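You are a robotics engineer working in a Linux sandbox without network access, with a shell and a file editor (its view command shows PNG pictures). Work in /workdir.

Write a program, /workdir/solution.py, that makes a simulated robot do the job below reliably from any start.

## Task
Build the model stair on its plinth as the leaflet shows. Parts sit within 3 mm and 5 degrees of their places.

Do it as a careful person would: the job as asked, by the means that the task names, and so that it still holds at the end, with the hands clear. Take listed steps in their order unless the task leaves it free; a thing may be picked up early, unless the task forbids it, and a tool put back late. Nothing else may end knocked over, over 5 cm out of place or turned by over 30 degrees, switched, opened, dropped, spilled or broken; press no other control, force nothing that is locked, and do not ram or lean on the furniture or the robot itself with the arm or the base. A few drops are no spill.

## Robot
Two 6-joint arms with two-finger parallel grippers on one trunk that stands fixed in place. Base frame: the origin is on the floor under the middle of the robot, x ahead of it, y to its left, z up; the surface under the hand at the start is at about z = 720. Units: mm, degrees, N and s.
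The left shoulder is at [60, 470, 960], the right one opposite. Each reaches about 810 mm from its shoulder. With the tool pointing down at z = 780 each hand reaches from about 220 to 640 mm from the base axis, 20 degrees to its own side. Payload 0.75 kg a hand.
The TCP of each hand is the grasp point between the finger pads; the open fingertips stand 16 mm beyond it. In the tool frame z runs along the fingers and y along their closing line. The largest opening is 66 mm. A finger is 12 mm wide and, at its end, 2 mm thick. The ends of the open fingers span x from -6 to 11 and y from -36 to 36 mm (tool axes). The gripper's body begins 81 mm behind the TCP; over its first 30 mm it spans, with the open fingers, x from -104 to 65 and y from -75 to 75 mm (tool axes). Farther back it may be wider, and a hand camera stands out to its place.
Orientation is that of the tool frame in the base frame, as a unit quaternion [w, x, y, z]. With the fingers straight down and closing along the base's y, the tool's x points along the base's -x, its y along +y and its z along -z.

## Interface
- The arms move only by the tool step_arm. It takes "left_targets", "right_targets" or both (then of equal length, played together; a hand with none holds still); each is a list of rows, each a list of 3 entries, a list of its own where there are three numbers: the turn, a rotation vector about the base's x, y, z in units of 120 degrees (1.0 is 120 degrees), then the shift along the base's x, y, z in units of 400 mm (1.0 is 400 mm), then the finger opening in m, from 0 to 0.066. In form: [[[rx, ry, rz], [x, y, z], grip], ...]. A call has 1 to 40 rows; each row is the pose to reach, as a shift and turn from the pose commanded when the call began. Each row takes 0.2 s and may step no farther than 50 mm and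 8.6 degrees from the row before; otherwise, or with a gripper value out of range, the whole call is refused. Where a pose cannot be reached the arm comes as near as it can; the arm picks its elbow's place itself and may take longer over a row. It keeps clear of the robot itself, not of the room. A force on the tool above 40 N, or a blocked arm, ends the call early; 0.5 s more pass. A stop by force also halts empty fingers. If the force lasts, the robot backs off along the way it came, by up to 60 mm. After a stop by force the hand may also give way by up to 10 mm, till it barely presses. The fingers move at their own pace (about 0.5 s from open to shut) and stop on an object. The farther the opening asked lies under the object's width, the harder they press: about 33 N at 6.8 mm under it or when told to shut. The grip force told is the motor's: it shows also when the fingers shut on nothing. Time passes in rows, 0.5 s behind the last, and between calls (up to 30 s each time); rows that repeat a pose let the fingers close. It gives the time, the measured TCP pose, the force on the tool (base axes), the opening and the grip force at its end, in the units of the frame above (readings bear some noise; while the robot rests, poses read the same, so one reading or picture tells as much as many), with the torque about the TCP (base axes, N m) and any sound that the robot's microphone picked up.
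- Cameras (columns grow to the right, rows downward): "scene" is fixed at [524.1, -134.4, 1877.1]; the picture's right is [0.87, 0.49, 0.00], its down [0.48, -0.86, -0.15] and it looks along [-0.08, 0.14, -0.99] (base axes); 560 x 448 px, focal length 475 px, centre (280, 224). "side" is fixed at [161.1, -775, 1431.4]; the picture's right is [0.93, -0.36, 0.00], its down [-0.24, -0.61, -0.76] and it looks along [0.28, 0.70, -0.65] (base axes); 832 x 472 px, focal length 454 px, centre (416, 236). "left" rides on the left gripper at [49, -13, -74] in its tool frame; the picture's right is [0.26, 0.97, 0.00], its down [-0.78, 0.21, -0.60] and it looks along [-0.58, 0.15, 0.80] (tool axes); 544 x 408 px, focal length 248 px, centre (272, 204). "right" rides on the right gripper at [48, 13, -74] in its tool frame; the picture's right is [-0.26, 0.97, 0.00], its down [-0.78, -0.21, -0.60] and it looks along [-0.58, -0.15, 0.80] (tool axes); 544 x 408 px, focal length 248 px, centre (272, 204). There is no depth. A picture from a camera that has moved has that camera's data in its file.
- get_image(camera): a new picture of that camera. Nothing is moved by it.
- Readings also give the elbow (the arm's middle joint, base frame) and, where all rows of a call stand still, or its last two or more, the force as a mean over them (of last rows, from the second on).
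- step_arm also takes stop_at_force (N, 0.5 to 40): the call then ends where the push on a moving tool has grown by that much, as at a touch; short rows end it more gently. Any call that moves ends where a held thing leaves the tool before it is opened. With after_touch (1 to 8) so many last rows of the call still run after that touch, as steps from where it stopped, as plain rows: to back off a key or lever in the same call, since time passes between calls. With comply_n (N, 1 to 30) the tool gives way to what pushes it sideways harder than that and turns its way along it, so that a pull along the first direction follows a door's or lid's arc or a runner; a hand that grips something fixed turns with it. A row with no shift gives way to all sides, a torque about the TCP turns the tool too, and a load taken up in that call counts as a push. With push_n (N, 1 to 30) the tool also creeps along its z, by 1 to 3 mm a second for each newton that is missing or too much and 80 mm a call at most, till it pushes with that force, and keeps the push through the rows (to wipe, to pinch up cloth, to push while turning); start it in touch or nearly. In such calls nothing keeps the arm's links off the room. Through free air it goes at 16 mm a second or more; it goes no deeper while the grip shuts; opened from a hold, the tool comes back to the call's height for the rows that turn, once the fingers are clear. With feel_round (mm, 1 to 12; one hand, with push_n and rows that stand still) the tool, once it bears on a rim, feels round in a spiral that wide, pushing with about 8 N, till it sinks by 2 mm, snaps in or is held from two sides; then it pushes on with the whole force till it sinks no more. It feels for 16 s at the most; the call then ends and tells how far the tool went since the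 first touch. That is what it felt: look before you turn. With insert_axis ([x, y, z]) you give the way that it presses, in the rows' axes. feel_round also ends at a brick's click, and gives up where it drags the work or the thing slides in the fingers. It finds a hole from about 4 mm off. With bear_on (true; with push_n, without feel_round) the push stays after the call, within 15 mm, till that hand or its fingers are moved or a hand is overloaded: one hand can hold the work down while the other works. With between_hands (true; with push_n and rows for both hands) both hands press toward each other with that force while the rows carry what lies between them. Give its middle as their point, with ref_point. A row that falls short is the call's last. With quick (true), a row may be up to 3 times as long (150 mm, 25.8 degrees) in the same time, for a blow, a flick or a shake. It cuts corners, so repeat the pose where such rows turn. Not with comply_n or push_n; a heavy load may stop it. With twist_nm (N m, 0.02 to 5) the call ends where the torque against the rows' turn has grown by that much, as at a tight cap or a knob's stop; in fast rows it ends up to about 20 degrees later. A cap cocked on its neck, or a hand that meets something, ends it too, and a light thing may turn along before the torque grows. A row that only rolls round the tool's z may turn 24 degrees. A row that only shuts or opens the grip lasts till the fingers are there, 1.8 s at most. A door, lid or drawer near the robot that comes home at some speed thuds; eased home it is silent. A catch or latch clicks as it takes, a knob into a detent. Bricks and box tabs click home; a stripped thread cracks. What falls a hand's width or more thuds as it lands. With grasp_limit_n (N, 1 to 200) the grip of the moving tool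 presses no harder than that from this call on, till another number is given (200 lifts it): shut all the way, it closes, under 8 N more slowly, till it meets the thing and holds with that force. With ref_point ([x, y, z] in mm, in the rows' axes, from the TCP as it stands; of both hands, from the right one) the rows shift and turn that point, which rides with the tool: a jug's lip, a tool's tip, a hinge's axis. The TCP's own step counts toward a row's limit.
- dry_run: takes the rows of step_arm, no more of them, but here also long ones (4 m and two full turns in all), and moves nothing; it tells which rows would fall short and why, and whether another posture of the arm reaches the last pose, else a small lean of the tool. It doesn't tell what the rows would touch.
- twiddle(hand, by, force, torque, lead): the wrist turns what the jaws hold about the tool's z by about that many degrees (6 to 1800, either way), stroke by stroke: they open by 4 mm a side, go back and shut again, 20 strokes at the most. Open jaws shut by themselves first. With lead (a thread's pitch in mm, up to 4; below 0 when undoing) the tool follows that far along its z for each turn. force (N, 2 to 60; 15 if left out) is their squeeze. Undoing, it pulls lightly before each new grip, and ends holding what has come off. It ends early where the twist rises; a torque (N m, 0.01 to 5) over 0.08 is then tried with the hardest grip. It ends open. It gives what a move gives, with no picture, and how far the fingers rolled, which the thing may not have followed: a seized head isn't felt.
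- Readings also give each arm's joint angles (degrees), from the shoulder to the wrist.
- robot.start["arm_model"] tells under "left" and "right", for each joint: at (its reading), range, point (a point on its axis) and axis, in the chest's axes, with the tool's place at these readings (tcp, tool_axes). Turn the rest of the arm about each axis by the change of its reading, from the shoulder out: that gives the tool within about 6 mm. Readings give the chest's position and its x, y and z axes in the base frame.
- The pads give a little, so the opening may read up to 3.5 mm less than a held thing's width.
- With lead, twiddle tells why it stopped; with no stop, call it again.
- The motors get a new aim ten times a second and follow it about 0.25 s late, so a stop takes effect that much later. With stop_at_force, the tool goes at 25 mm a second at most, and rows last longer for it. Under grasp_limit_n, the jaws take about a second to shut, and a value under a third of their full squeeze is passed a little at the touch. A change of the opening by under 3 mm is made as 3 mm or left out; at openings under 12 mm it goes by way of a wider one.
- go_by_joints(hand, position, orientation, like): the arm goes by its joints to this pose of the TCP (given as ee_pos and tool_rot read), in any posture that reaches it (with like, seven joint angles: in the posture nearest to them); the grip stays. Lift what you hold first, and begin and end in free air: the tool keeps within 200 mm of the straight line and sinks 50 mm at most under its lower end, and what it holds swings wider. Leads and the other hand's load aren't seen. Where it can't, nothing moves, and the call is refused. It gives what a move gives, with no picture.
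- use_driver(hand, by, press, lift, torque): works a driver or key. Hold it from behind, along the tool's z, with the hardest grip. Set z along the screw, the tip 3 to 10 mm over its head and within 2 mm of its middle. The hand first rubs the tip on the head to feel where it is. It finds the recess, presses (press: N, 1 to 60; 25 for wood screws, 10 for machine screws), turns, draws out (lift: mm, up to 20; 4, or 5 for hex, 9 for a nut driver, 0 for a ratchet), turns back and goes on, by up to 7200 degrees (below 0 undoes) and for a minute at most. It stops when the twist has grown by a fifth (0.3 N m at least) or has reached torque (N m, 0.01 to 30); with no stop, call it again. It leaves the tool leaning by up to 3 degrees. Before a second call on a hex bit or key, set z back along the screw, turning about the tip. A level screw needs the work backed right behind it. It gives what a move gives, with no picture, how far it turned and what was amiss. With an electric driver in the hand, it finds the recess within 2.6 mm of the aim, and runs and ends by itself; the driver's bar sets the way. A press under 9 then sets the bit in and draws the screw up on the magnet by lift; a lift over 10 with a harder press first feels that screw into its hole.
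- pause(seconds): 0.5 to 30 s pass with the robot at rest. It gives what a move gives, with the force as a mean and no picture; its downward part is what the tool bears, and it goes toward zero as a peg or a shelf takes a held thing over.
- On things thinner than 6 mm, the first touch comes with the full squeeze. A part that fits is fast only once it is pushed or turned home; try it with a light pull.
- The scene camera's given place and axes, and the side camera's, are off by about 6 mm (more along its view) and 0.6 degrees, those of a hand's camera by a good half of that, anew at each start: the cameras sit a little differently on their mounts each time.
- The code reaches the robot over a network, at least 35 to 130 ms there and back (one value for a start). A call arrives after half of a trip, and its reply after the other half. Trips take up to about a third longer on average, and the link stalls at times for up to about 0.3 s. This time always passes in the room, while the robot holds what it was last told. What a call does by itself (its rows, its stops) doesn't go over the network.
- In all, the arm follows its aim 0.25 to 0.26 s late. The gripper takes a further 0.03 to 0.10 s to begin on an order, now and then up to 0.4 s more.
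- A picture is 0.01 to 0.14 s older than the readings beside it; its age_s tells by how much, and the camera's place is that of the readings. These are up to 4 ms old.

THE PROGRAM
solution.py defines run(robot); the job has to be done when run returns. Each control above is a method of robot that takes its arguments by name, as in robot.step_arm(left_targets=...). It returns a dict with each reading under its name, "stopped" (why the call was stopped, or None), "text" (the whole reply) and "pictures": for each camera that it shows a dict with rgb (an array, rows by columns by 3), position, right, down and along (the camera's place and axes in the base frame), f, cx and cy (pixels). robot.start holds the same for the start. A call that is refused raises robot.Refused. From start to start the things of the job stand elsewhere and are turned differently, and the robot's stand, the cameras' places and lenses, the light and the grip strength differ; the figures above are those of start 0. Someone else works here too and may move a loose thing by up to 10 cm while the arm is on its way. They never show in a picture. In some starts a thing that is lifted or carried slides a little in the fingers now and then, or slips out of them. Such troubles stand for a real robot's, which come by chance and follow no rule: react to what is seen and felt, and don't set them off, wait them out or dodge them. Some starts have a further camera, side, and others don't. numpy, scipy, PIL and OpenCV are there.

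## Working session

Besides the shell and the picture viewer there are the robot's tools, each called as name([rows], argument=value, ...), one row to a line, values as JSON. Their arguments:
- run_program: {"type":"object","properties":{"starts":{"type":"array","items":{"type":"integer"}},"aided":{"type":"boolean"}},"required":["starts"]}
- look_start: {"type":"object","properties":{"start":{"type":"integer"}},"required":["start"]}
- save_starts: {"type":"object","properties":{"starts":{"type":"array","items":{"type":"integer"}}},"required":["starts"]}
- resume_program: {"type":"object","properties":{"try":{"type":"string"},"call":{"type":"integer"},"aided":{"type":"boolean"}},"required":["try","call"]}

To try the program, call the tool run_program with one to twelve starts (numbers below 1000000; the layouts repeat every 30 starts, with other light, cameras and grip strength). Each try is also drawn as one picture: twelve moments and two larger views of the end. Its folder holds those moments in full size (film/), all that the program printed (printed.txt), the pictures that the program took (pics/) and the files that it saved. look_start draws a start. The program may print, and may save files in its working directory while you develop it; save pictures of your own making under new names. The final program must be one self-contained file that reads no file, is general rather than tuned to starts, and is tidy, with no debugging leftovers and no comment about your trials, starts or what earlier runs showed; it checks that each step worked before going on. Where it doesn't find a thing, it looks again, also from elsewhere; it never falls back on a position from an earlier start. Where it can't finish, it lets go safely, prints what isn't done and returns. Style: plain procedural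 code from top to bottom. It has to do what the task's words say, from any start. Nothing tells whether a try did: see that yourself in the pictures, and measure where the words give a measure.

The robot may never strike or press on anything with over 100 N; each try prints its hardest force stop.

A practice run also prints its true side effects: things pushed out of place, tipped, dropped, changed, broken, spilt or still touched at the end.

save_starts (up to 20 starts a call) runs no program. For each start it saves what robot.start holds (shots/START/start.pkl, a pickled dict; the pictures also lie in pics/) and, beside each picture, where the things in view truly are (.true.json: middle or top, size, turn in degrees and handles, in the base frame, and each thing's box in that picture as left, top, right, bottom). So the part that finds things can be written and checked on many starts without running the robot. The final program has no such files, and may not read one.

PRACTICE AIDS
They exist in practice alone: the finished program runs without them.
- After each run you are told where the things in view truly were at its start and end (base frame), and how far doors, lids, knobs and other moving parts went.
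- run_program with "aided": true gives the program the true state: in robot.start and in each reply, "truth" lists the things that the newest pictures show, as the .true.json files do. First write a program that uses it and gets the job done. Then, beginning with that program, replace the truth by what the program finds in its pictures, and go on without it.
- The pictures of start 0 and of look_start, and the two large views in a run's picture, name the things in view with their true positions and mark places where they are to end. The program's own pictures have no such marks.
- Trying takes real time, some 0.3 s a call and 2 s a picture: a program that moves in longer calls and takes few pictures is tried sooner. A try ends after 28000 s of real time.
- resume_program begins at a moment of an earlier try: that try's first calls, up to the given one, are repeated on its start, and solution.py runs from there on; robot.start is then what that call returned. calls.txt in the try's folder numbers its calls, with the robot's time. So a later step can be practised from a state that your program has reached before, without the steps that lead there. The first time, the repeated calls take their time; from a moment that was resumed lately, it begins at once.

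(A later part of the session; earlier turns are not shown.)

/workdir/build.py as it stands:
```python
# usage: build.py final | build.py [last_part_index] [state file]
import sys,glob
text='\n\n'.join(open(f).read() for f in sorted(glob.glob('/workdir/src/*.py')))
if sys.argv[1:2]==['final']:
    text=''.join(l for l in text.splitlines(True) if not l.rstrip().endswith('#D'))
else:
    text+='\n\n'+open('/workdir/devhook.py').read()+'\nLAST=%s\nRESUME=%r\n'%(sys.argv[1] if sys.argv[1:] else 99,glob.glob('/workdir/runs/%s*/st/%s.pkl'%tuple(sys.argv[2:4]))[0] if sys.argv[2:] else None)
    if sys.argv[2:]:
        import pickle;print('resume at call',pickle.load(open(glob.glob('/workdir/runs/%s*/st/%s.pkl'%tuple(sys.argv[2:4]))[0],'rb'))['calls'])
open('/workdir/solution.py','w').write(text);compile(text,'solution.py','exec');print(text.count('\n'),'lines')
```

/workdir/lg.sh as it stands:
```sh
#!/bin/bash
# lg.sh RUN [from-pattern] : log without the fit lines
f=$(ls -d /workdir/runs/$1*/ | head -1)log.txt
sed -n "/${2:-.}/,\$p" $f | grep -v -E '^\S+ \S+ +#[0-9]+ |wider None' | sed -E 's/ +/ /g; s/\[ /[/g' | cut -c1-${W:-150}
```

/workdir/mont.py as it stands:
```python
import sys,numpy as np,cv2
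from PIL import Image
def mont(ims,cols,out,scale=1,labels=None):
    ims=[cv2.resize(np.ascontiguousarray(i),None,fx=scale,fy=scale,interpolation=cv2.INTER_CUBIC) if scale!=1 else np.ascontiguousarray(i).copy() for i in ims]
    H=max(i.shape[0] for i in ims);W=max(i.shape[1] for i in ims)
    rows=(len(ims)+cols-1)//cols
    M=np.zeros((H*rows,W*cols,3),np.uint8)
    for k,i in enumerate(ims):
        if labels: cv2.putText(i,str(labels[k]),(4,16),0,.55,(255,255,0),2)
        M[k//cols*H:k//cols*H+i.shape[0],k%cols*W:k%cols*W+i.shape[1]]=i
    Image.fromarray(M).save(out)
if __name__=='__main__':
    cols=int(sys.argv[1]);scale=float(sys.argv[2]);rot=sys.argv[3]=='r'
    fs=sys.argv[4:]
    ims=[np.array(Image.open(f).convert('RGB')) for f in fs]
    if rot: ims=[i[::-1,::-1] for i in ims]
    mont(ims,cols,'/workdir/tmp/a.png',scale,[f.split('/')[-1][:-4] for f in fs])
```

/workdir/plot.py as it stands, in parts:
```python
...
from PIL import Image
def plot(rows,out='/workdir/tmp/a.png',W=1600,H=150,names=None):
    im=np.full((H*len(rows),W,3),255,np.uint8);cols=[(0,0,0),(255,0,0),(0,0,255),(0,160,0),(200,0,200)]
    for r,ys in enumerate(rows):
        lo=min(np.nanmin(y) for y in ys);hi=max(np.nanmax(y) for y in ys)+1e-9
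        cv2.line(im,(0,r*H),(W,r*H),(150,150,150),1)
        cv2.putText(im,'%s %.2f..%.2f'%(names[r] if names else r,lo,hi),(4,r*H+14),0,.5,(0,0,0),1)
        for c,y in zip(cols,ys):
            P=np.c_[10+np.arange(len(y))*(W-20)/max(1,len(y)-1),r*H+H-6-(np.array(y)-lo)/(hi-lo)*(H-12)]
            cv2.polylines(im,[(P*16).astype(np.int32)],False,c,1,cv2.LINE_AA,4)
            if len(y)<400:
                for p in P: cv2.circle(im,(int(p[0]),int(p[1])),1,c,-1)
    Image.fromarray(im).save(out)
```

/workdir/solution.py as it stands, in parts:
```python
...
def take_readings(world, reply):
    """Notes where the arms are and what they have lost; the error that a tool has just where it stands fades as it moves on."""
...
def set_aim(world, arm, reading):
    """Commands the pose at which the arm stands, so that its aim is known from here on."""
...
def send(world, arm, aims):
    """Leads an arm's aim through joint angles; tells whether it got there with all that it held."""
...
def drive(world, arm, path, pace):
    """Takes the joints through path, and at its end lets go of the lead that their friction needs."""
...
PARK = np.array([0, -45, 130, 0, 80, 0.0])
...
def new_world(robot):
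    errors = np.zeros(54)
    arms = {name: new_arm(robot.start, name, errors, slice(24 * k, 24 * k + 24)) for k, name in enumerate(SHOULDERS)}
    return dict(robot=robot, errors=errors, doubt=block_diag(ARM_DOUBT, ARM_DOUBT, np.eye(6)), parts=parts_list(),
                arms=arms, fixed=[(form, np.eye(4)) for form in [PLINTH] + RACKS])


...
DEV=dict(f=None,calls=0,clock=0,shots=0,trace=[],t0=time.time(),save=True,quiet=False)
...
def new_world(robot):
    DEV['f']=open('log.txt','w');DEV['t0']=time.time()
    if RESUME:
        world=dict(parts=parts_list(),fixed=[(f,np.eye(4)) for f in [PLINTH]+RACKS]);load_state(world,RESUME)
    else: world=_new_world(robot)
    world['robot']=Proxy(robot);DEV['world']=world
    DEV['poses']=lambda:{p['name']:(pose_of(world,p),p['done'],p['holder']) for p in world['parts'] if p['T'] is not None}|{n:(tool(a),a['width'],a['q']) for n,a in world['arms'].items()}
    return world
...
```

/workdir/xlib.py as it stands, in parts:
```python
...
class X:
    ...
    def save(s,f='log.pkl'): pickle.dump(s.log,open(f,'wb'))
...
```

```bash
cd /workdir; W=200 ./lg.sh 025_start3 "STATE riser 1" | grep -v -E "wider|posts" | head -90
```

```text
[155 357|186] STATE riser 1 call 155
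[155 357|186] PLAN riser 1 0 0 2.46 left at [1. 0. 7.] dir [0.6 0. -0.8] cl [-0. -1. -0.]
[155 357|186] travel right [0. -45. 130. 0. 80. 0.] 1
[157 368|190] travel left [-35. 41. 92. 63. 24. 92.] 2
[168 391|198] seen riser 1 [-0.3 0.1 -0.11 0.19 0.06 0.1 ]
[169 392|199] closed 4.8 for 5.6 tool moved [0.25 1.14 0.69 0.1 0. 0.25]
[171 394|200] in hand 0.75 [0.4 -0.04 0.23 0.35 0.81 -0.2 ] 4.8
[171 394|201] PLAN riser 1 0.12 0 2.46 left at [0. -0. 7.] dir [0.6 -0. -0.8] cl [-0. -1. 0.]
[171 394|201] travel left [-44. 57. 54. 39. 43. 115.] 2
[174 399|204] at 0.8 [-2.08 2.57 46.49 0.24 -0.13 0.09]
[176 402|205] at 0.83 [0.46 -0.93 42.1 -0.08 -0.45 0.14]
[179 406|207] lower 35.79 -> 30.83 off [0. -1.71 30.64 0.05 -0.28 -0.15] aside [0. 0.]
[181 408|209] lower 30.83 -> 31.74 off [0.91 -3.07 31.22 -0.3 -0.75 0.08] aside [0. 0.]
[182 410|210] lower 31.74 -> 30.98 off [-0.52 -1.1 30.98 0.14 -0.01 -0.24] aside [0. 0.]
[183 412|211] lower 30.98 -> 29.93 off [-0.3 -0.06 29.74 0.39 -0.28 -0.25] aside [-0.14 0.27]
[185 414|213] lower 29.93 -> 30.67 off [-0.23 -1.02 30.37 -0.3 -0.45 0.02] aside [-0.01 0.44]
[186 416|214] lower 30.67 -> 30.17 off [0.81 0.24 29.85 -0.3 -0.47 -0.05] aside [0.05 -0.4 ]
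[187 418|215] lower 30.17 -> 33.51 off [-0.37 1.14 33.45 0.12 0.08 0.05] aside [0.15 -0.22]
[189 420|216] lower 33.51 -> 31.36 off [0.08 -2.36 31.15 -0.23 -0.31 0.03] aside [-0.52 -0.38]
[190 422|217] lower 31.36 -> 30.96 off [0.19 -0.85 30.68 -0.16 -0.39 -0.15] aside [-0.3 0.67]
[191 423|219] lower 30.96 -> 31.04 off [1.06 0.2 30.77 -0.13 -0.39 0.1 ] aside [0.6 0.75]
[193 425|220] lower 31.04 -> 26.36 off [-3.51 -0.77 26.31 0.16 0.07 -0.38] aside [-0.58 0.83]
[195 428|222] lower 26.36 -> 26.51 off [1. -0.58 26.01 -0.36 -0.72 0.03] aside [-0.58 0.83]
[196 430|223] lower 26.51 -> 25.81 off [-0.46 0.73 25.65 -0.06 0.22 0.32] aside [-0.58 0.83]
[197 431|224] lower 25.81 -> 27.38 off [1.41 0.05 27.37 -0.04 0.01 -0.16] aside [0.02 0.07]
[199 433|226] lower 27.38 -> 26.23 off [-0.02 -0.94 26.18 -0.22 0.06 0.08] aside [0.3 0.01]
[200 435|227] lower 26.23 -> 26.49 off [1.28 0.42 26.47 -0.21 -0.03 0.53] aside [0.58 0.2 ]
[201 437|228] lower 26.49 -> 29.36 off [-0.95 0.72 29.13 -0.07 0.33 0.07] aside [0.05 0.13]
[203 439|229] lower 29.36 -> 29.12 off [0.36 -1.08 28.81 -0.25 -0.45 -0.18] aside [-0.14 0.21]
[204 441|230] lower 29.12 -> 27.84 off [-0.76 1.05 27.77 0.11 0.11 0.12] aside [-0.28 0.16]
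[205 443|231] lower 27.84 -> 28.19 off [-0.41 -0.01 28.18 0.1 0. -0.24] aside [-0.87 -0.38]
[207 445|233] lower 28.19 -> 28.6 off [1.64 -0.65 28. -0.16 -0.86 -0.39] aside [0.64 0.23]
[208 447|234] lower 28.6 -> 31.51 off [-0.48 1.45 31.46 0.14 0.06 0.04] aside [0.65 0.41]
[209 449|235] lower 31.51 -> 30.01 off [1.53 0.17 29.98 0.24 -0.04 -0.3 ] aside [0.62 -0.68]
[211 451|236] lower 30.01 -> 29.8 off [1.32 -1.07 29.32 0.04 -0.7 -0.4 ] aside [-0.22 -1.57]
[212 453|237] lower 29.8 -> 31.49 off [1.23 0.76 31.37 0.1 -0.17 -0.04] aside [-0.1 -0.9]
[213 454|238] lower 31.49 -> 28.14 off [-0.19 0.3 27.94 0.33 -0.3 -0.3 ] aside [-0.28 0.59]
[215 456|240] lower 28.14 -> 30.45 off [-0.57 -0.53 30.24 -0.05 -0.31 0.08] aside [0.36 0.15]
[216 458|241] lower 30.45 -> 27.54 off [-2.14 0.88 27.39 -0.02 0.22 0.29] aside [-2.24 -0.03]
[217 460|242] lower 27.54 -> 28.32 off [3.44 0.56 27.97 0.07 -0.5 -0.04] aside [0.25 -0.13]
[219 462|243] lower 28.32 -> 28.43 off [2.13 -0.47 27.77 -0.27 -0.96 -0.14] aside [0.26 -0.01]
[220 464|245] lower 28.43 -> 28.51 off [0.43 0.68 28.48 -0.08 0.04 -0.08] aside [-0.3 0.06]
[221 466|246] lower 28.51 -> 31.74 off [-3.51 0.22 31.46 0.32 0.42 -0.22] aside [-0.04 0.5 ]
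[223 470|248] PLAN riser 1 1.12 0 2.45 left at [-0. -0. 3.] dir [0.6 -0. -0.8] cl [-0. -1. 0.]
[223 470|248] travel left [-42. 59. 48. 31. 48. 124.] 1
[225 472|250] at 0.74 [-1.68 2.4 49.51 0.21 -0.66 -0.08]
[227 474|251] at 0.76 [-0.34 -1.3 44.36 -0.11 -0.81 -0.26]
[230 478|254] lower 35.89 -> 34.99 off [1.03 -2.41 34.41 -0.62 -0.83 0.12] aside [0. 0.]
[231 481|255] lower 34.99 -> 34.19 off [0.05 -0.7 34.16 -0.22 -0.04 0.08] aside [0. 0.]
[232 483|256] lower 34.19 -> 32.71 off [1.17 -0.32 32.5 -0.41 -0.31 -0.07] aside [-0.16 0.09]
[234 484|258] lower 32.71 -> 32.8 off [-1.12 -1.06 32.72 -0.25 0.12 -0.1 ] aside [-0.19 -0.26]
[235 487|259] lower 32.8 -> 32.26 off [1.79 -0.28 32.24 -0.12 0.02 0.47] aside [0.46 -0.29]
[236 488|260] lower 32.26 -> 32.4 off [0.78 -0.86 32.15 -0.06 -0.37 -0.07] aside [0.46 -0.29]
[237 490|262] lower 32.4 -> 32.25 off [-0.07 -0.86 32.15 -0.25 -0.15 -0.25] aside [-0.09 -0.02]
[239 492|264] lower 32.25 -> 32.33 off [0.01 -1.91 32.13 -0.5 -0.28 -0.24] aside [0.03 0.12]
[240 494|265] lower 32.33 -> 32.3 off [0.97 -0.99 32.11 0.03 -0.28 -0.03] aside [0.25 -0.19]
[241 496|266] lower 32.3 -> 32.73 off [-0.73 0.49 32.57 0.08 0.24 0.21] aside [0.05 -0.1 ]
[243 498|267] lower 32.73 -> 32.73 off [-0.78 -1.6 32.67 -0.21 -0.09 -0.25] aside [0.44 0.1 ]
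[244 500|268] lower 32.73 -> 33.55 off [-0.13 0.17 33.51 -0.03 0.06 0.15] aside [-0.2 0.14]
[245 502|269] lower 33.55 -> 26.59 off [-2.02 1.75 26.33 0.17 0.38 0.35] aside [-0.85 0.53]
[247 504|271] lower 26.59 -> 22.63 off [-1.67 0.21 22.6 -0.34 -0.04 -0.04] aside [-0.85 0.53]
[249 506|273] lower 22.63 -> 15.08 off [-2.09 0.79 14.96 -0. 0.17 -0.05] aside [-0.85 0.53]
[251 508|274] lower 15.08 -> 9.97 off [-1.48 0.14 9.9 -0.29 0.11 0.24] aside [-0.85 0.53]
[253 511|276] lower 9.97 -> 3.24 off [-2.5 0.43 3.2 -0.16 -0.06 -0. ] aside [-0.85 0.53]
[255 513|278] lower 3.24 -> 2.84 off [-2.07 -0. 2.78 -0.24 -0.09 0.3 ] aside [-0.85 0.53]
[256 515|279] lower 2.84 -> 3.74 off [-1.68 1.31 3.62 0.03 0.17 0.38] aside [-0.85 0.53]
[257 517|280] lower 3.74 -> 3.24 off [-1.22 1.17 3.12 0.33 0.19 0.56] aside [0.04 -0. ]
[259 519|282] lower 3.24 -> 3.09 off [-2.2 0.03 3.08 -0.01 -0.02 0.37] aside [-0.22 -0.22]
[260 521|284] lower 3.09 -> 3.27 off [-1.33 1.13 3.2 0.14 0.09 0.49] aside [-0.16 0.47]
[261 523|285] lower 3.27 -> 3.47 off [-1.61 1.13 3.41 0.18 0.09 0.38] aside [0.4 -0.09]
[262 524|286] STOPPED left stopped in row 6 (left hand): the force on the tool passed its limit at 40 N (the readings are from after the stop); the commanded pose is now the measured one [4.8, -6.8, 1
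[263 525|287] aim set left [-42.09 67.06 40.17 27.65 49.81 126.67] [-0.09 0. 0.1 0.45 -0.03 -0.59]
[264 528|289] PLAN riser 1 2.12 0 2.46 left at [2. -1. 2.] dir [0.5 -0. -0.9] cl [-0. -1. -0.]
[264 528|289] travel left [-42. 62. 42. 27. 53. 129.] 1
[266 530|290] at 0.86 [0.27 2.12 46.83 0.3 -0.41 -0.53]
[268 532|292] at 0.87 [1.68 -1.53 43.43 -0.34 -0.58 -0.26]
[271 537|295] lower 37.29 -> 33.98 off [1.17 -1.11 33.37 -0.33 -0.88 -0.38] aside [0. 0.]
[272 539|296] lower 33.98 -> 34.63 off [0.67 0.25 34.45 -0.21 -0.25 0.03] aside [0. 0.]
[273 541|297] lower 34.63 -> 36.84 off [1. -1.43 36.75 -0.19 -0.13 -0.11] aside [-0.32 0.21]
[275 543|299] lower 36.84 -> 33.94 off [0.14 -2.26 33.71 -0.18 -0.33 -0.33] aside [0.09 -0.19]
[276 545|300] lower 33.94 -> 33.85 off [1.21 -1.54 33.55 -0.14 -0.43 -0.39] aside [0.46 0.38]
[277 546|301] lower 33.85 -> 43.21 off [2.94 0.45 43.11 -0.39 -0.15 -0.03] aside [0.34 -0.12]
[279 548|302] lower 43.21 -> 36.92 off [-3.19 -0.53 36.71 0.25 0.31 -0.36] aside [0.14 -0.08]
[280 550|303] lower 36.92 -> 35.37 off [-0.31 -0.7 35.35 0.11 -0.03 -0.04] aside [0.31 0.07]
[281 552|304] lower 35.37 -> 38.25 off [1.55 -1.25 38.06 -0.15 -0.27 0.01] aside [-0.84 -0.19]
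[283 554|305] lower 38.25 -> 36.74 off [-0.72 -1.35 36.52 -0.29 -0.31 -0. ] aside [-0.09 0.15]
[284 556|306] lower 36.74 -> 37.51 off [-1.76 1.02 37.2 0.45 0.45 0.21] aside [0.2 -0.17]
[285 558|307] lower 37.51 -> 35.18 off [0.36 0.71 35.12 0.23 0.08 0.17] aside [0.13 -0.4 ]
[287 560|309] lower 35.18 -> 36.06 off [0.39 -2.06 35.84 -0.3 -0.32 -0.14] aside [0.09 -0.24]
[288 562|310] lower 36.06 -> 34.3 off [0.75 -0.77 34.06 -0.02 -0.35 -0.19] aside [-0.26 0.21]
```

```bash
cd /workdir; ls runs/025_start3; sed -n '175,185p' runs/025_start3/calls.txt | cut -c1-400; ls old old/*; ls tmp | tr '\n' ' '; grep -n "trace" old/v2/*.py | head
```

```text
calls.txt
dbg
film
film.png
log.txt
pics
printed.txt
solution.py
st
trace.pkl
175 401.5 s step_arm
176 401.6 s get_image
177 403.6 s step_arm
178 405.6 s step_arm
179 405.7 s get_image
180 408.0 s step_arm
181 408.1 s get_image
182 410.1 s step_arm
183 411.9 s step_arm
184 413.7 s step_arm
185 413.8 s get_image
old:
src0
v1
v2

old/src0:
a_geom.py
c_see.py

old/v1:
devhook.py
src

old/v2:
a_geom.py
b_arm.py
c_kit.py
d_see.py
devhook.py
e_plan.py
f_look.py
g_job.py
a.png b.png ba1.pkl ba2.pkl ba3.pkl ba3.py bp.py cal19.pkl cal29.pkl cams5.pkl exp1.py exp2.py fg.py fg0.pkl fg2.pkl fg2.py fine.pkl fine.py fitsag.py leaf.py m0.png m1.png m2.png m3.png m4.png mont2.py o1 o2 off.py pl.py pl2.py r1.py steps.pkl surv.py t.py t2.py t3.py t4.py top.py tr.py tri.py unw.py old/v2/b_arm.py:192:    trace('drive', arm['name'], arm['start'], goal, arm['q'], arm['heading'], arm['sag'], arm['play'], arm['held'] and arm['held']['name'])  #D
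old/v2/devhook.py:5:DEV=dict(f=None,calls=0,clock=0,shots=0,trace=[],t0=time.time(),save=True,quiet=False)
old/v2/devhook.py:10:def trace(*a): DEV['trace'].append((DEV['calls'],)+a)
old/v2/devhook.py:43:    os.makedirs('st',exist_ok=True);pickle.dump(w,open('st/%s.pkl'%tag.replace(' ','_'),'wb'));pickle.dump(DEV['trace'],open('trace.pkl','wb'))
old/v2/devhook.py:70:    finally: pickle.dump(DEV['trace'],open('trace.pkl','wb'))
old/v2/f_look.py:141:        blurs.append(np.sqrt(np.trace(levers @ np.linalg.inv(total) @ levers.T) / len(feet)))
old/v2/f_look.py:191:def traces_of(world, view, part):
old/v2/f_look.py:216:    like, new, ground = traces_of(world, view, part)
```

```bash
cd /workdir; cat tmp/fitsag.py; cat tmp/exp2.py; cat tmp/fine.py; cat tmp/tr.py; sed -n 1,80p xlib.py
```

```text
import sys;sys.path.insert(0,'/workdir')
from dev import *
def levers(q):
    up,fo,T=links_of(q);wr=carry(fo,300*EZ);com=carry(T,-100*EZ)
    ay=up[:3,1]
    R4=fo@frame(300*EZ)@spin(EZ,q[3])
    tq=lambda axis,p,o:np.cross(p-o,-EZ)@axis
    return np.array([tq(ay,fo[:3,3],0),tq(ay,wr,fo[:3,3]),tq(ay,com,wr),tq(R4[:3,2],com,wr),tq(R4[:3,1],com,wr)])/100
def fit(X,y):
    b=np.linalg.lstsq(X,y,rcond=None)[0];return '%s r%.2f'%(np.round(b,2),(y-X@b).std())
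for j,cols,w in((0,[0,1,2],[1,.6,.3]),(1,[0,1,2],[1,.6,.3]),(2,[1,2],[1,.5]),(3,[3],[1]),(4,[4],[1]),(5,[4],[1])):
  print('joint',j)
  for f in sorted(glob.glob('/workdir/runs/019*/sag.pkl')):
    D=pickle.load(open(f,'rb'))
    for name in('left','right'):
      S=[d for d in D if d[0]==name and np.abs(d[3:]).max()<5];L=np.array([levers(d[1])[cols] for d in S]);s=np.array([d[2][j] for d in S])
      a,b,c=(np.array([d[k][j] for d in S]) for k in(3,4,5))
      sag=(a+b)/2;play=(a-b)/2*s;one=np.ones(len(a))
      print('  ',name[0],'sag',fit(np.c_[one,L@w],sag),fit(np.c_[one,L],sag) if j in(1,2) else '','play',fit(np.c_[one,np.abs(L@w)],play),'jump-slow %.2f %.2f'%(((c-a)*s).mean(),((c-a)*s).std()))
print('pooled')
S=[d for f in sorted(glob.glob('/workdir/runs/019*/sag.pkl')) for d in pickle.load(open(f,'rb')) if np.abs(d[3:]).max()<5]
for j,cols,w in((0,[0,1,2],[1,.6,.3]),(1,[0,1,2],[1,.6,.3]),(2,[1,2],[1,.5]),(3,[3],[1]),(4,[4],[1]),(5,[4],[1])):
      L=np.array([levers(d[1])[cols] for d in S]);s=np.array([d[2][j] for d in S])
      a,b,c=(np.array([d[k][j] for d in S]) for k in(3,4,5))
      sag=(a+b)/2;play=(a-b)/2*s;one=np.ones(len(a))
      print(j,'sag',fit(np.c_[one,L],sag),fit(L,sag),'play',fit(np.c_[one,np.abs(L@w)],play),fit(one[:,None],play),'range',(L@w).min().round(1),(L@w).max().round(1))

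def run(robot):
    world = new_world(robot); rng = np.random.default_rng(int(abs(robot.start['left_ee_pos'][0]) * 10)); out = []
    for arm in world['arms'].values():
        set_aim(world, arm, robot.start); drive(world, arm, [PARK], 0.8)
    for arm in world['arms'].values():
        Q = rng.uniform((-35, -35, 35, -70, 25, -90), (35, 45, 125, 70, 100, 90), (4000, 6))
        T = arm['base'] @ links_of(Q)[2]
        Q = Q[(T[:, 2, 3] > 1030) & (T[:, 2, 2] < 0.1) & (np.abs(T[:, 1, 3]) > 200)]
        r = size(links_of(Q)[2][:, :2, 3]); Q = Q[np.argsort(r)][np.linspace(0, len(Q) - 1, 16).astype(int)]
        for q in Q:
            s = rng.choice([-1, 1], 6); row = [arm['name'], q, s]
            send(world, arm, [q - 3 * s], 0.8)
            for sign, n in ((1, 8), (-1, 8), (1, 1)):
                if len(row) > 3: send(world, arm, [q - 3 * s * sign] * 2, 0.8)
                send(world, arm, list(q - np.outer(np.linspace(3, 0, n + 1)[1:], s * sign)) + [q] * 2, 1)
                row.append(q - arm['q'])
            out.append(row)
        drive(world, arm, [PARK], 0.8)
    pickle.dump(out, open('sag.pkl', 'wb'))
import sys;sys.path.insert(0,'/workdir')
from geo import *
import xlib
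g=pickle.load(open('tmp/ba2.pkl','rb'))[0]
S={k:f(g) for k,f in BUILD.items()}
B=[(S[k],T) for k,T in layout(g,[(340,444,-86),(345,366,-84),(350,278,-103),(352,190,-90)])]
L=pickle.load(open('runs/008_start0/log.pkl','rb'))
from ba import sub
out=[];C=None
for i in range(35,198):
    o=L[i][2];p=o['pictures']['left'];T0=camT(p);rd=o['reading'];tool=frame(rd['left_ee_pos'],xlib.qR(rd['left_tool_rot']))
    v=view_of(p,T0 if C is None else C@T0);piv=v['T'][:3,3]-30*v['T'][:3,2]
    mask=cv2.dilate((p['rgb'].max(2)<45).astype(np.uint8),np.ones((5,5)))>0
    if C is None:
        e=sight(v,B,[]);x,cov,m=seek([e],piv,np.diag([8,8,8,4,4,4])**2,grid(0,0,0,(6,.7),(6,.7),(6,1)));v['T']=inverse(motion(x,piv))@v['T'];M0=inverse(tool)@T0
    for k in range(2):
        e=sight(v,B,[]);x,cov,m=settle([e],piv,np.diag([8,8,8,4,4,4])**2.,widths=(2,1.3,.8));v['T']=inverse(motion(x,piv))@v['T']
    C=v['T']@inverse(T0);Tt=v['T']@inverse(M0)
    out.append((o['cmd']['left'],tool,Tt,np.array(rd['left_joint angles']),m.mean(),rd['left_ft_force']))
pickle.dump(out,open('tmp/fine.pkl','wb'))
import json,glob
for s in range(30):
    T={}
    for f in glob.glob(f'shots/{s}/pics/*.true.json'):
        for t in json.load(open(f))['things']:
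            T[(t['name'],tuple(t['centre']))]=t
    out=f'{s}: '
    for n in ['plain string','bored string','riser','tread','spindle','handrail','short newel post']:
        out+=n[:5]+' '+' '.join('(%d,%d,%d)'%(t['centre'][0],t['centre'][1],t['yaw']) for k,t in sorted(T.items(),key=lambda kv:kv[0][1][1]) if k[0]==n)+' '
    print(out, set(t['foot_top_z'][0] for t in T.values() if t['name']=='handrail'))
import numpy as np, pickle, time
from scipy.spatial.transform import Rotation as Rot
DOWN=np.array([[-1.,0,0],[0,1,0],[0,0,-1]])
CAMP={'left':np.array([49.,-13,-74]),'right':np.array([48.,13,-74])}
def qR(q): return Rot.from_quat([q[1],q[2],q[3],q[0]]).as_matrix()
def rv(v): return Rot.from_rotvec(np.radians(v)).as_matrix()
def lg(R): return np.degrees(Rot.from_matrix(R).as_rotvec())
class X:
    def __init__(s,robot):
        s.r=robot; s.last=robot.start; s.cmd={}; s.grip={}; s.log=[]
        for h in ('left','right'):
            s.cmd[h]=s.pose(h); s.grip[h]=66.
    def pose(s,h): return np.array(s.last[h+'_ee_pos'],float), qR(s.last[h+'_tool_rot'])
    def move(s,h,p=None,R=None,g=None,step=40,astep=7,hold=0,**kw):
        p0,R0=s.cmd[h]
        p=p0 if p is None else np.array(p,float); R=R0 if R is None else R
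        if g is not None: s.grip[h]=g
        d=p-p0; w=lg(R@R0.T)
        n=int(max(1,np.ceil(np.linalg.norm(d)/step),np.ceil(np.linalg.norm(w)/astep)))
        rows=[[list(w*k/n/120),list(d*k/n/400),s.grip[h]/1000] for k in list(range(1,n+1))+[n]*hold]
        s.last=s.r.step_arm(**{h+'_targets':rows},**kw)
        s.cmd[h]=(p,R)
        q,Q=s.pose(h)
        print(h,'t',s.last['clock'],'cmd',p.round(1),'err',(q-p).round(1),lg(Q@R.T).round(1),'F',s.last[h+'_ft_force'],'w',s.last[h+'_width'],s.last['stopped'])
        return s.last
    def pic(s,cam,name=None):
        o=s.r.get_image(camera=cam)
        s.log.append((name,cam,o)); 
        return o
    def save(s,f='log.pkl'): pickle.dump(s.log,open(f,'wb'))
CAMR={'left':np.array([[0.26,0.97,0],[-0.78,0.21,-0.6],[-0.58,0.15,0.8]]).T,'right':np.array([[-0.26,0.97,0],[-0.78,-0.21,-0.6],[-0.58,-0.15,0.8]]).T}
def view(h,target,R,dist):
    return np.array(target,float)-R@CAMR[h][:,2]*dist-R@CAMP[h]
SH={'left':np.array([60.,470,960]),'right':np.array([60.,-470,960])}
SG={'left':-1,'right':1}
def Ry(a): return rv([0,a,0])
def Rz(a): return rv([0,0,a])
def Rx(a): return rv([a,0,0])
def fk(h,q):
    s=SG[h]; R1=Rz(s*q[0]); R2=R1@Ry(q[1]); e=SH[h]+R2@[60,0,300]; R3=R2@Ry(q[3]); w=e+R3@[0,0,300]
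    R=R3@Rz(s*q[4])@Ry(q[5])@Rz(s*q[6]); return w+R[:,2]*199.7,R
def ik(h,p,R):
    s=SG[h]; w=np.array(p)-R[:,2]*199.7-SH[h]; a=np.degrees(np.arctan2(w[1],w[0])); r=np.hypot(w[0],w[1]); d=np.linalg.norm(w)
    L=np.hypot(60,300); c=(d*d-L*L-300**2)/(2*L*300); b=np.arccos(np.clip(c,-1,1))
    up=np.degrees(np.arctan2(r,w[2])-np.arctan2(300*np.sin(b),L+300*np.cos(b)))
    q2=up-11.31; q4=np.degrees(b)+11.31
    M=(Rz(a)@Ry(q2+q4)).T@R
    q6=np.degrees(np.arccos(np.clip(M[2,2],-1,1))); q5=np.degrees(np.arctan2(M[1,2],M[0,2])); q7=np.degrees(np.arctan2(M[2,1],-M[2,0]))
    return np.array([s*a,q2,0,q4,s*q5,q6,s*q7]),d
def _move(s,h,p=None,R=None,g=None,step=40,astep=7,hold=0,**kw):
    p0,R0=s.cmd[h]
    p=p0 if p is None else np.array(p,float); R=R0 if R is None else R
    if g is not None: s.grip[h]=g
    d=p-p0; w=lg(R@R0.T)
    n=int(max(1,np.ceil(np.linalg.norm(d)/step),np.ceil(np.linalg.norm(w)/astep)))
    rows=[[list(w*k/n/120),list(d*k/n/400),s.grip[h]/1000] for k in list(range(1,n+1))+[n]*hold]
    s.last=s.r.step_arm(**{h+'_targets':rows},**kw)
    s.cmd[h]=(p,R)
    q,Q=s.pose(h)
    print(h,'t',s.last['clock'],'cmd',p.round(1),'err',(q-p).round(1),lg(Q@R.T).round(1),'F',s.last[h+'_ft_force'],'w',s.last[h+'_width'],s.last['stopped'],file=s.f,flush=True)
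    return s.last
def _pic(s,cam,name=None):
    o=s.r.get_image(camera=cam); o['reading']=s.last; o['cmd']=dict(s.cmd)
    s.log.append((name,cam,o)); return o
X.move=_move; X.pic=_pic; X.f=open('x.txt','w')
```

```bash
cd /workdir; cat > tmp/exp3.py <<'E'

def run(robot):
    world = new_world(robot); out = []
    for arm in world['arms'].values():
        set_aim(world, arm, robot.start); drive(world, arm, [PARK], 0.8)
    arm = world['arms']['left']
    def go(tag, aims):
        send(world, arm, list(aims)); out.append((tag, np.array(aims), arm['q'].copy(), DEV['clock']))
    for k, q0 in enumerate(([25, 45, 45, 39, 43, 115], [25, 10, 90, -60, 60, 0])):
        q0 = np.array(q0, float); s = np.array([0.6, 1, 1, 1, 1, 0.6])
        go((k, 'start'), [q0 * (1, 0, 1, 1, 1, 1), q0 - 3 * s])
        for a in np.arange(-2, 1.01, 0.2): go((k, 'up'), [q0 + a * s])
        for a in np.arange(0.9, -1.55, -0.1): go((k, 'down'), [q0 + a * s])
        for _ in range(3):
            take_readings(world, world['robot'].pause(seconds=3)); out.append(((k, 'pause'), np.array([arm['aim']]), arm['q'].copy(), DEV['clock']))
        for a in np.arange(-1.4, 1.01, 0.1): go((k, 'up'), [q0 + a * s])
        for _ in range(3):
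            take_readings(world, world['robot'].pause(seconds=3)); out.append(((k, 'pause'), np.array([arm['aim']]), arm['q'].copy(), DEV['clock']))
        for a in (1.5, 2.5, 4.5, 4.6, 4.7, 1, 0.9, 0.8, 0.3, -0.7, -2.7, -2.8, -2.9): go((k, 'jump'), [q0 + a * s])
        for n, rep in ((6, 1), (10, 1), (6, 2), (10, 2)):
            for side in (1, -1):
                go((k, 'away'), [q0 + 3 * side * s * (1, -1, 1, -1, 1, -1)])
                go((k, 'dither', n, rep), [q0 + (-1) ** i * a * np.array([0.3, 1.2, 0.9, 0.7, 0.7, 0.2]) for i, a in enumerate(np.linspace(1, 0, n + 1)) for _ in range(rep)])
        go((k, 'back'), [q0 * (1, 0, 1, 1, 1, 1)])
    pickle.dump(out, open('exp.pkl', 'wb'))
E
python3 build.py >/dev/null; cat tmp/exp3.py >> solution.py
```

```text
(no output)
```

run_program(starts=[0,3])

```text
start 0: the program ran to its end; ended at 278 s after 210 calls; force stops 0; side effects: none; picture: runs/026_start0/film.png
truly, at the start (base frame, mm): plain string middle [515.0, -260.0, 790.0], turned -90.0 degrees; bored string middle [575.0, -260.0, 790.0], turned -90.0 degrees; riser middle [515.0, 372.0, 739.0], turned -90.0 degrees; tread middle [340.0, 444.0, 732.0], turned -86.0 degrees; spindle middle [405.0, -185.0, 786.0], turned -90.0 degrees; riser middle [515.0, 334.0, 739.0], turned -90.0 degrees; tread middle [345.0, 366.0, 732.0], turned -84.0 degrees; spindle middle [405.0, -225.0, 786.0], turned -90.0 degrees; riser middle [515.0, 296.0, 739.0], turned -90.0 degrees; tread middle [350.0, 278.0, 732.0], turned -103.0 degrees; spindle middle [405.0, -265.0, 786.0], turned -90.0 degrees; riser middle [515.0, 258.0, 739.0], turned -90.0 degrees; tread middle [352.0, 190.0, 732.0], turned -90.0 degrees; spindle middle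 [405.0, -305.0, 786.0], turned -90.0 degrees; handrail middle [357.0, -18.0, 728.0], turned -74.0 degrees; short newel post middle [357.0, -380.0, 804.0], turned -90.0 degrees
truly, at the end (base frame, mm): plain string middle [515.0, -260.0, 790.0], turned -90.0 degrees; bored string middle [575.0, -260.0, 790.0], turned -90.0 degrees; riser middle [515.0, 372.0, 739.0], turned -90.0 degrees; tread middle [340.0, 444.0, 732.0], turned -86.0 degrees; spindle middle [405.0, -185.0, 786.0], turned -90.0 degrees; riser middle [515.0, 334.0, 739.0], turned -90.0 degrees; tread middle [345.0, 366.0, 732.0], turned -84.0 degrees; spindle middle [405.0, -225.0, 786.0], turned -90.0 degrees; riser middle [515.0, 296.0, 739.0], turned -90.0 degrees; tread middle [350.0, 278.0, 732.0], turned -103.0 degrees; spindle middle [405.0, -265.0, 786.0], turned -90.0 degrees; riser middle [515.0, 258.0, 739.0], turned -90.0 degrees; tread middle [352.0, 190.0, 732.0], turned -90.0 degrees; spindle middle [405.0, -305.0, 786.0], turned -90.0 degrees; handrail middle [357.0, -18.0, 728.0], turned -74.0 degrees; short newel post middle [357.0, -380.0, 804.0], turned -90.0 degrees

start 3: the program ran to its end; ended at 272 s after 210 calls; force stops 0; side effects: none; picture: runs/026_start3/film.png
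truly, at the start (base frame, mm): plain string middle [615.0, -310.0, 790.0], turned -90.0 degrees; bored string middle [675.0, -310.0, 790.0], turned -90.0 degrees; riser middle [615.0, 322.0, 739.0], turned -90.0 degrees; tread middle [454.0, 394.0, 732.0], turned -85.0 degrees; spindle middle [505.0, -235.0, 786.0], turned -90.0 degrees; riser middle [615.0, 284.0, 739.0], turned -90.0 degrees; tread middle [448.0, 302.0, 732.0], turned -86.0 degrees; spindle middle [505.0, -275.0, 786.0], turned -90.0 degrees; riser middle [615.0, 246.0, 739.0], turned -90.0 degrees; tread middle [439.0, 216.0, 732.0], turned -93.0 degrees; spindle middle [505.0, -315.0, 786.0], turned -90.0 degrees; riser middle [615.0, 208.0, 739.0], turned -90.0 degrees; tread middle [467.0, 137.0, 732.0], turned -90.0 degrees; spindle middle [505.0, -355.0, 786.0], turned -90.0 degrees; handrail middle [528.0, -53.0, 728.0], turned -89.0 degrees; short newel post middle [457.0, -430.0, 804.0], turned -90.0 degrees
truly, at the end (base frame, mm): plain string middle [615.0, -310.0, 790.0], turned -90.0 degrees; bored string middle [675.0, -310.0, 790.0], turned -90.0 degrees; riser middle [615.0, 322.0, 739.0], turned -90.0 degrees; tread middle [454.0, 394.0, 732.0], turned -85.0 degrees; spindle middle [505.0, -235.0, 786.0], turned -90.0 degrees; riser middle [615.0, 284.0, 739.0], turned -90.0 degrees; tread middle [448.0, 302.0, 732.0], turned -86.0 degrees; spindle middle [505.0, -275.0, 786.0], turned -90.0 degrees; riser middle [615.0, 246.0, 739.0], turned -90.0 degrees; tread middle [439.0, 216.0, 732.0], turned -93.0 degrees; spindle middle [505.0, -315.0, 786.0], turned -90.0 degrees; riser middle [615.0, 208.0, 739.0], turned -90.0 degrees; tread middle [467.0, 137.0, 732.0],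 turned -90.0 degrees; spindle middle [505.0, -355.0, 786.0], turned -90.0 degrees; handrail middle [528.0, -53.0, 728.0], turned -89.0 degrees; short newel post middle [457.0, -430.0, 804.0], turned -90.0 degrees
```

```bash
cd /workdir; cat plot.py; cat > tmp/e3.py <<'E'
import sys;sys.path.insert(0,'/workdir')
from dev import *
D=[pickle.load(open('runs/026_start%d/exp.pkl'%k,'rb')) for k in (0,3)]
W,H=500,330
im=np.full((H*4,W*3,3),255,np.uint8)
for k,q0 in enumerate(([25, 45, 45, 39, 43, 115], [25, 10, 90, -60, 60, 0])):
  for j in range(6):
    ox,oy=(j%3)*W,(j//3+2*k)*H
    P=lambda a,b:(int(ox+W/2+a*110),int(oy+H/2-b*70))
    for g in np.arange(-2,2.1,.5): cv2.line(im,P(g,-2.3),P(g,2.3),(230,230,230));cv2.line(im,P(-2.2,g),P(2.2,g),(230,230,230))
    cv2.line(im,P(-2,-2),P(2,2),(150,150,150));cv2.putText(im,'pose %d j%d'%(k,j),(ox+10,oy+20),0,.6,(0,0,0))
    for d,c in zip(D,((255,0,0),(0,0,255))):
        pts=[P(a[-1][j]-q0[j],q[j]-q0[j]) for t,a,q,_ in d if t[0]==k and t[1] in('up','down','pause')]
        cv2.polylines(im,[np.array(pts)],False,c,1,cv2.LINE_AA)
        for p in pts: cv2.circle(im,p,2,c,-1)
Image.fromarray(im).save('tmp/a.png')
for k,q0 in enumerate(([25, 45, 45, 39, 43, 115], [25, 10, 90, -60, 60, 0])):
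  for d in D:
    print()
    for t,a,q,c in d:
        if t[0]==k and t[1] in('pause','jump','dither'): print(t,round(a[-1][1]-q0[1],1),q-a[-1])
E
OMP_NUM_THREADS=1 python3 tmp/e3.py
```

```text
import numpy as np,cv2
from PIL import Image
def plot(rows,out='/workdir/tmp/a.png',W=1600,H=150,names=None):
    im=np.full((H*len(rows),W,3),255,np.uint8);cols=[(0,0,0),(255,0,0),(0,0,255),(0,160,0),(200,0,200)]
    for r,ys in enumerate(rows):
        lo=min(np.nanmin(y) for y in ys);hi=max(np.nanmax(y) for y in ys)+1e-9
        cv2.line(im,(0,r*H),(W,r*H),(150,150,150),1)
        cv2.putText(im,'%s %.2f..%.2f'%(names[r] if names else r,lo,hi),(4,r*H+14),0,.5,(0,0,0),1)
        for c,y in zip(cols,ys):
            P=np.c_[10+np.arange(len(y))*(W-20)/max(1,len(y)-1),r*H+H-6-(np.array(y)-lo)/(hi-lo)*(H-12)]
            cv2.polylines(im,[(P*16).astype(np.int32)],False,c,1,cv2.LINE_AA,4)
            if len(y)<400:
                for p in P: cv2.circle(im,(int(p[0]),int(p[1])),1,c,-1)
    Image.fromarray(im).save(out)

(0, 'pause') -1.5 [ 0.18  2.33  0.37 -0.19  0.21  0.1 ]
(0, 'pause') -1.5 [ 0.18  2.24  0.33 -0.22  0.17  0.24]
(0, 'pause') -1.5 [ 0.19  2.09  0.38 -0.25  0.15  0.1 ]
(0, 'pause') 1.0 [-0.1   0.47  0.57 -0.26 -0.28 -0.25]
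(0, 'pause') 1.0 [-0.11  0.48  0.73 -0.01 -0.35 -0.46]
(0, 'pause') 1.0 [-0.11  0.5   0.87  0.1  -0.47 -0.61]
(0, 'jump') 1.5 [-0.1   0.56  0.44 -0.06 -0.36 -0.3 ]
(0, 'jump') 2.5 [-0.1   0.48  0.13 -0.48 -0.02 -0.18]
(0, 'jump') 4.5 [-0.07  0.35 -0.2  -0.47  0.28  0.13]
(0, 'jump') 4.6 [-0.11  0.17  0.61  0.   -0.21 -0.45]
(0, 'jump') 4.7 [-0.11  0.2   0.6  -0.11 -0.39 -0.19]
(0, 'jump') 1.0 [ 0.05  2.07  1.08 -0.38  0.2   0.49]
(0, 'jump') 0.9 [ 0.08  2.25  0.19 -0.41  0.51  0.7 ]
(0, 'jump') 0.8 [ 0.13  2.25  0.13 -0.44  0.7   0.47]
(0, 'jump') 0.3 [ 0.11  2.68  0.16 -0.43  0.66  0.39]
(0, 'jump') -0.7 [ 0.03  3.01 -0.54 -0.85  0.77  0.72]
(0, 'jump') -2.7 [-0.03  2.33  0.98 -0.09  0.39  0.07]
(0, 'jump') -2.8 [ 0.02  2.22  1.11  0.27  0.1  -0.36]
(0, 'jump') -2.9 [ 0.08  2.25  0.65 -0.24  0.31  0.23]
(0, 'dither', 6, 1) 0.0 [-0.05  1.12  0.51 -0.39 -0.02  0.17]
(0, 'dither', 6, 1) 0.0 [ 0.13  1.49  1.15  0.09  0.06 -0.36]
(0, 'dither', 10, 1) 0.0 [ 0.12  0.83  1.1  -0.05 -0.4  -0.13]
(0, 'dither', 10, 1) 0.0 [ 0.15  1.86  0.4   0.02  0.31 -0.1 ]
(0, 'dither', 6, 2) 0.0 [ 0.23  1.81  0.67 -0.06 -0.24 -0.34]
(0, 'dither', 6, 2) 0.0 [-0.15  1.32  1.32 -0.02 -0.2  -0.41]
(0, 'dither', 10, 2) 0.0 [-0.11  0.95  0.58 -0.05  0.1  -0.23]
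(0, 'dither', 10, 2) 0.0 [-0.06  1.6   0.89  0.23 -0.13 -0.45]

(0, 'pause') -1.5 [ 0.09  2.23  0.3  -0.05  0.35 -0.15]
(0, 'pause') -1.5 [ 0.03  2.14  0.18  0.01  0.47 -0.21]
(0, 'pause') -1.5 [ 0.03  2.22 -0.25 -0.22  0.74  0.1 ]
(0, 'pause') 1.0 [-0.22  0.49  0.68 -0.1  -0.01 -0.48]
(0, 'pause') 1.0 [-0.25  0.58  0.64  0.02  0.1  -0.54]
(0, 'pause') 1.0 [-0.2   0.61  0.67 -0.06  0.03 -0.42]
(0, 'jump') 1.5 [-0.32  0.27  0.55  0.04 -0.08 -0.47]
(0, 'jump') 2.5 [-0.2   0.47 -0.03 -0.47  0.31 -0.11]
(0, 'jump') 4.5 [ 0.03  0.83 -1.26 -0.88  0.54  0.54]
(0, 'jump') 4.6 [-0.05  1.13 -1.28 -0.62  0.62  0.28]
(0, 'jump') 4.7 [-0.03  0.94 -1.03 -0.92  0.49  0.56]
(0, 'jump') 1.0 [-0.17  2.32  0.62  0.16  0.56  0.13]
(0, 'jump') 0.9 [-0.08  2.38 -0.05 -0.36  0.67  0.34]
(0, 'jump') 0.8 [ 0.    2.44  0.01 -0.44  0.77  0.52]
(0, 'jump') 0.3 [ 0.22  2.31  0.21 -0.17  0.47  0.34]
(0, 'jump') -0.7 [-0.04  2.4   0.72  0.02  0.4   0.01]
(0, 'jump') -2.7 [ 0.09  2.24  1.6   0.28 -0.16  0.05]
(0, 'jump') -2.8 [ 0.16  2.41  1.09  0.2   0.01 -0.37]
(0, 'jump') -2.9 [ 0.15  2.24  0.93  0.14 -0.08 -0.29]
(0, 'dither', 6, 1) 0.0 [-0.16  1.25 -0.05 -0.31  0.4   0.13]
(0, 'dither', 6, 1) 0.0 [ 0.1   2.13 -0.56 -0.56  0.55  0.34]
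(0, 'dither', 10, 1) 0.0 [-0.13  0.12  1.89  0.72 -0.53 -0.99]
(0, 'dither', 10, 1) 0.0 [-0.08  1.9   0.06 -0.34  0.54  0.2 ]
(0, 'dither', 6, 2) 0.0 [-0.13  1.22  1.37  0.29 -0.3  -0.64]
(0, 'dither', 6, 2) 0.0 [ 0.    1.3   0.14  0.13  0.1  -0.18]
(0, 'dither', 10, 2) 0.0 [-0.01  1.72  0.68 -0.13 -0.46 -0.23]
(0, 'dither', 10, 2) 0.0 [-0.1   1.35 -0.04 -0.23  0.35  0.21]

(1, 'pause') -1.5 [ 0.02  1.35  0.68  0.6  -0.15 -0.29]
(1, 'pause') -1.5 [-0.04  1.24  0.64  0.75 -0.25 -0.44]
(1, 'pause') -1.5 [ 0.    1.17  0.67  0.58 -0.2  -0.24]
(1, 'pause') 1.0 [-0.25  0.39  0.03  0.31 -0.2  -0.19]
(1, 'pause') 1.0 [-0.2   0.46  0.16  0.18 -0.18 -0.12]
(1, 'pause') 1.0 [-0.17  0.48  0.2   0.2  -0.09 -0.11]
(1, 'jump') 1.5 [-0.17  0.43  0.05  0.11  0.1  -0.36]
(1, 'jump') 2.5 [-0.23  0.21  0.17  0.05 -0.3  -0.06]
(1, 'jump') 4.5 [-0.28 -0.09  0.51 -0.07 -0.58 -0.12]
(1, 'jump') 4.6 [-0.33  0.11  0.43  0.06 -0.52 -0.16]
(1, 'jump') 4.7 [-0.26  0.21  0.29  0.27 -0.27 -0.26]
(1, 'jump') 1.0 [ 0.16  1.54  1.07  0.59  0.23 -0.05]
(1, 'jump') 0.9 [ 0.19  1.62  0.74  0.57  0.21 -0.34]
(1, 'jump') 0.8 [ 0.24  1.66  0.62  0.55  0.17 -0.06]
(1, 'jump') 0.3 [ 0.18  1.58  0.8   0.66  0.07 -0.08]
(1, 'jump') -0.7 [ 0.27  2.05  0.46  0.57  0.72 -0.24]
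(1, 'jump') -2.7 [-0.04  1.68  0.86  0.62  0.03 -0.12]
(1, 'jump') -2.8 [-0.    1.76  0.65  0.79  0.06 -0.48]
(1, 'jump') -2.9 [ 0.06  1.79  0.76  0.6   0.13 -0.35]
(1, 'dither', 6, 1) 0.0 [-0.04  0.84  0.2   0.41  0.   -0.29]
(1, 'dither', 6, 1) 0.0 [-0.11  1.47 -0.17  0.49 -0.01 -0.51]
(1, 'dither', 10, 1) 0.0 [0.28 0.52 0.62 0.18 0.17 0.09]
(1, 'dither', 10, 1) 0.0 [ 0.06  1.19  0.4   0.28 -0.11 -0.04]
(1, 'dither', 6, 2) 0.0 [0.13 0.96 0.58 0.04 0.29 0.24]
(1, 'dither', 6, 2) 0.0 [ 0.11  1.04  0.33  0.3   0.22 -0.17]
(1, 'dither', 10, 2) 0.0 [-0.13  1.01  0.59  0.31  0.02 -0.14]
(1, 'dither', 10, 2) 0.0 [ 0.05  0.91  0.61  0.3   0.26 -0.01]

(1, 'pause') -1.5 [ 0.09  1.7   0.68  0.27  0.23 -0.12]
(1, 'pause') -1.5 [ 0.08  1.61  0.65  0.25  0.23 -0.06]
(1, 'pause') -1.5 [ 0.02  1.54  0.59  0.29  0.16 -0.16]
(1, 'pause') 1.0 [-0.17  0.39  0.12  0.31 -0.05 -0.38]
(1, 'pause') 1.0 [-0.13  0.44  0.11  0.37  0.01 -0.5 ]
(1, 'pause') 1.0 [-0.12  0.47  0.15  0.33 -0.02 -0.43]
(1, 'jump') 1.5 [-0.13  0.36 -0.31  0.41 -0.09 -0.45]
(1, 'jump') 2.5 [-0.08  0.12 -0.01  0.28 -0.25 -0.4 ]
(1, 'jump') 4.5 [-0.33  0.24 -0.01  0.11 -0.33 -0.45]
(1, 'jump') 4.6 [-0.39  0.44  0.05  0.15 -0.33 -0.07]
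(1, 'jump') 4.7 [-0.28  0.47  0.14  0.24 -0.4  -0.28]
(1, 'jump') 1.0 [-0.09  2.14  0.09  1.03  0.38 -0.71]
(1, 'jump') 0.9 [ 0.04  1.98  0.14  0.74  0.42 -0.51]
(1, 'jump') 0.8 [ 0.06  1.73  0.19  0.45  0.1  -0.25]
(1, 'jump') 0.3 [ 0.32  1.98  0.25  0.6   0.6  -0.33]
(1, 'jump') -0.7 [-0.06  1.61  0.58  0.83  0.12 -0.62]
(1, 'jump') -2.7 [ 0.16  1.73  0.83  0.54  0.33 -0.23]
(1, 'jump') -2.8 [ 0.23  1.75  0.82  0.49  0.35 -0.2 ]
(1, 'jump') -2.9 [ 0.24  1.78  0.84  0.3   0.39 -0.21]
(1, 'dither', 6, 1) 0.0 [ 0.13  0.49  0.48  0.4   0.1  -0.38]
(1, 'dither', 6, 1) 0.0 [-0.14  1.59  0.25  0.37  0.02  0.12]
(1, 'dither', 10, 1) 0.0 [ 0.12  0.91  0.27  0.34  0.24 -0.28]
(1, 'dither', 10, 1) 0.0 [-0.14  1.22  0.62  0.31  0.02 -0.16]
(1, 'dither', 6, 2) 0.0 [-0.21  1.57  0.49  0.16 -0.27  0.36]
(1, 'dither', 6, 2) 0.0 [ 0.02  1.35  0.52  0.21 -0.02 -0.08]
(1, 'dither', 10, 2) 0.0 [ 0.01  1.26  0.13  0.44  0.04 -0.35]
(1, 'dither', 10, 2) 0.0 [-0.23  0.59  0.26  0.49 -0.12 -0.13]
```

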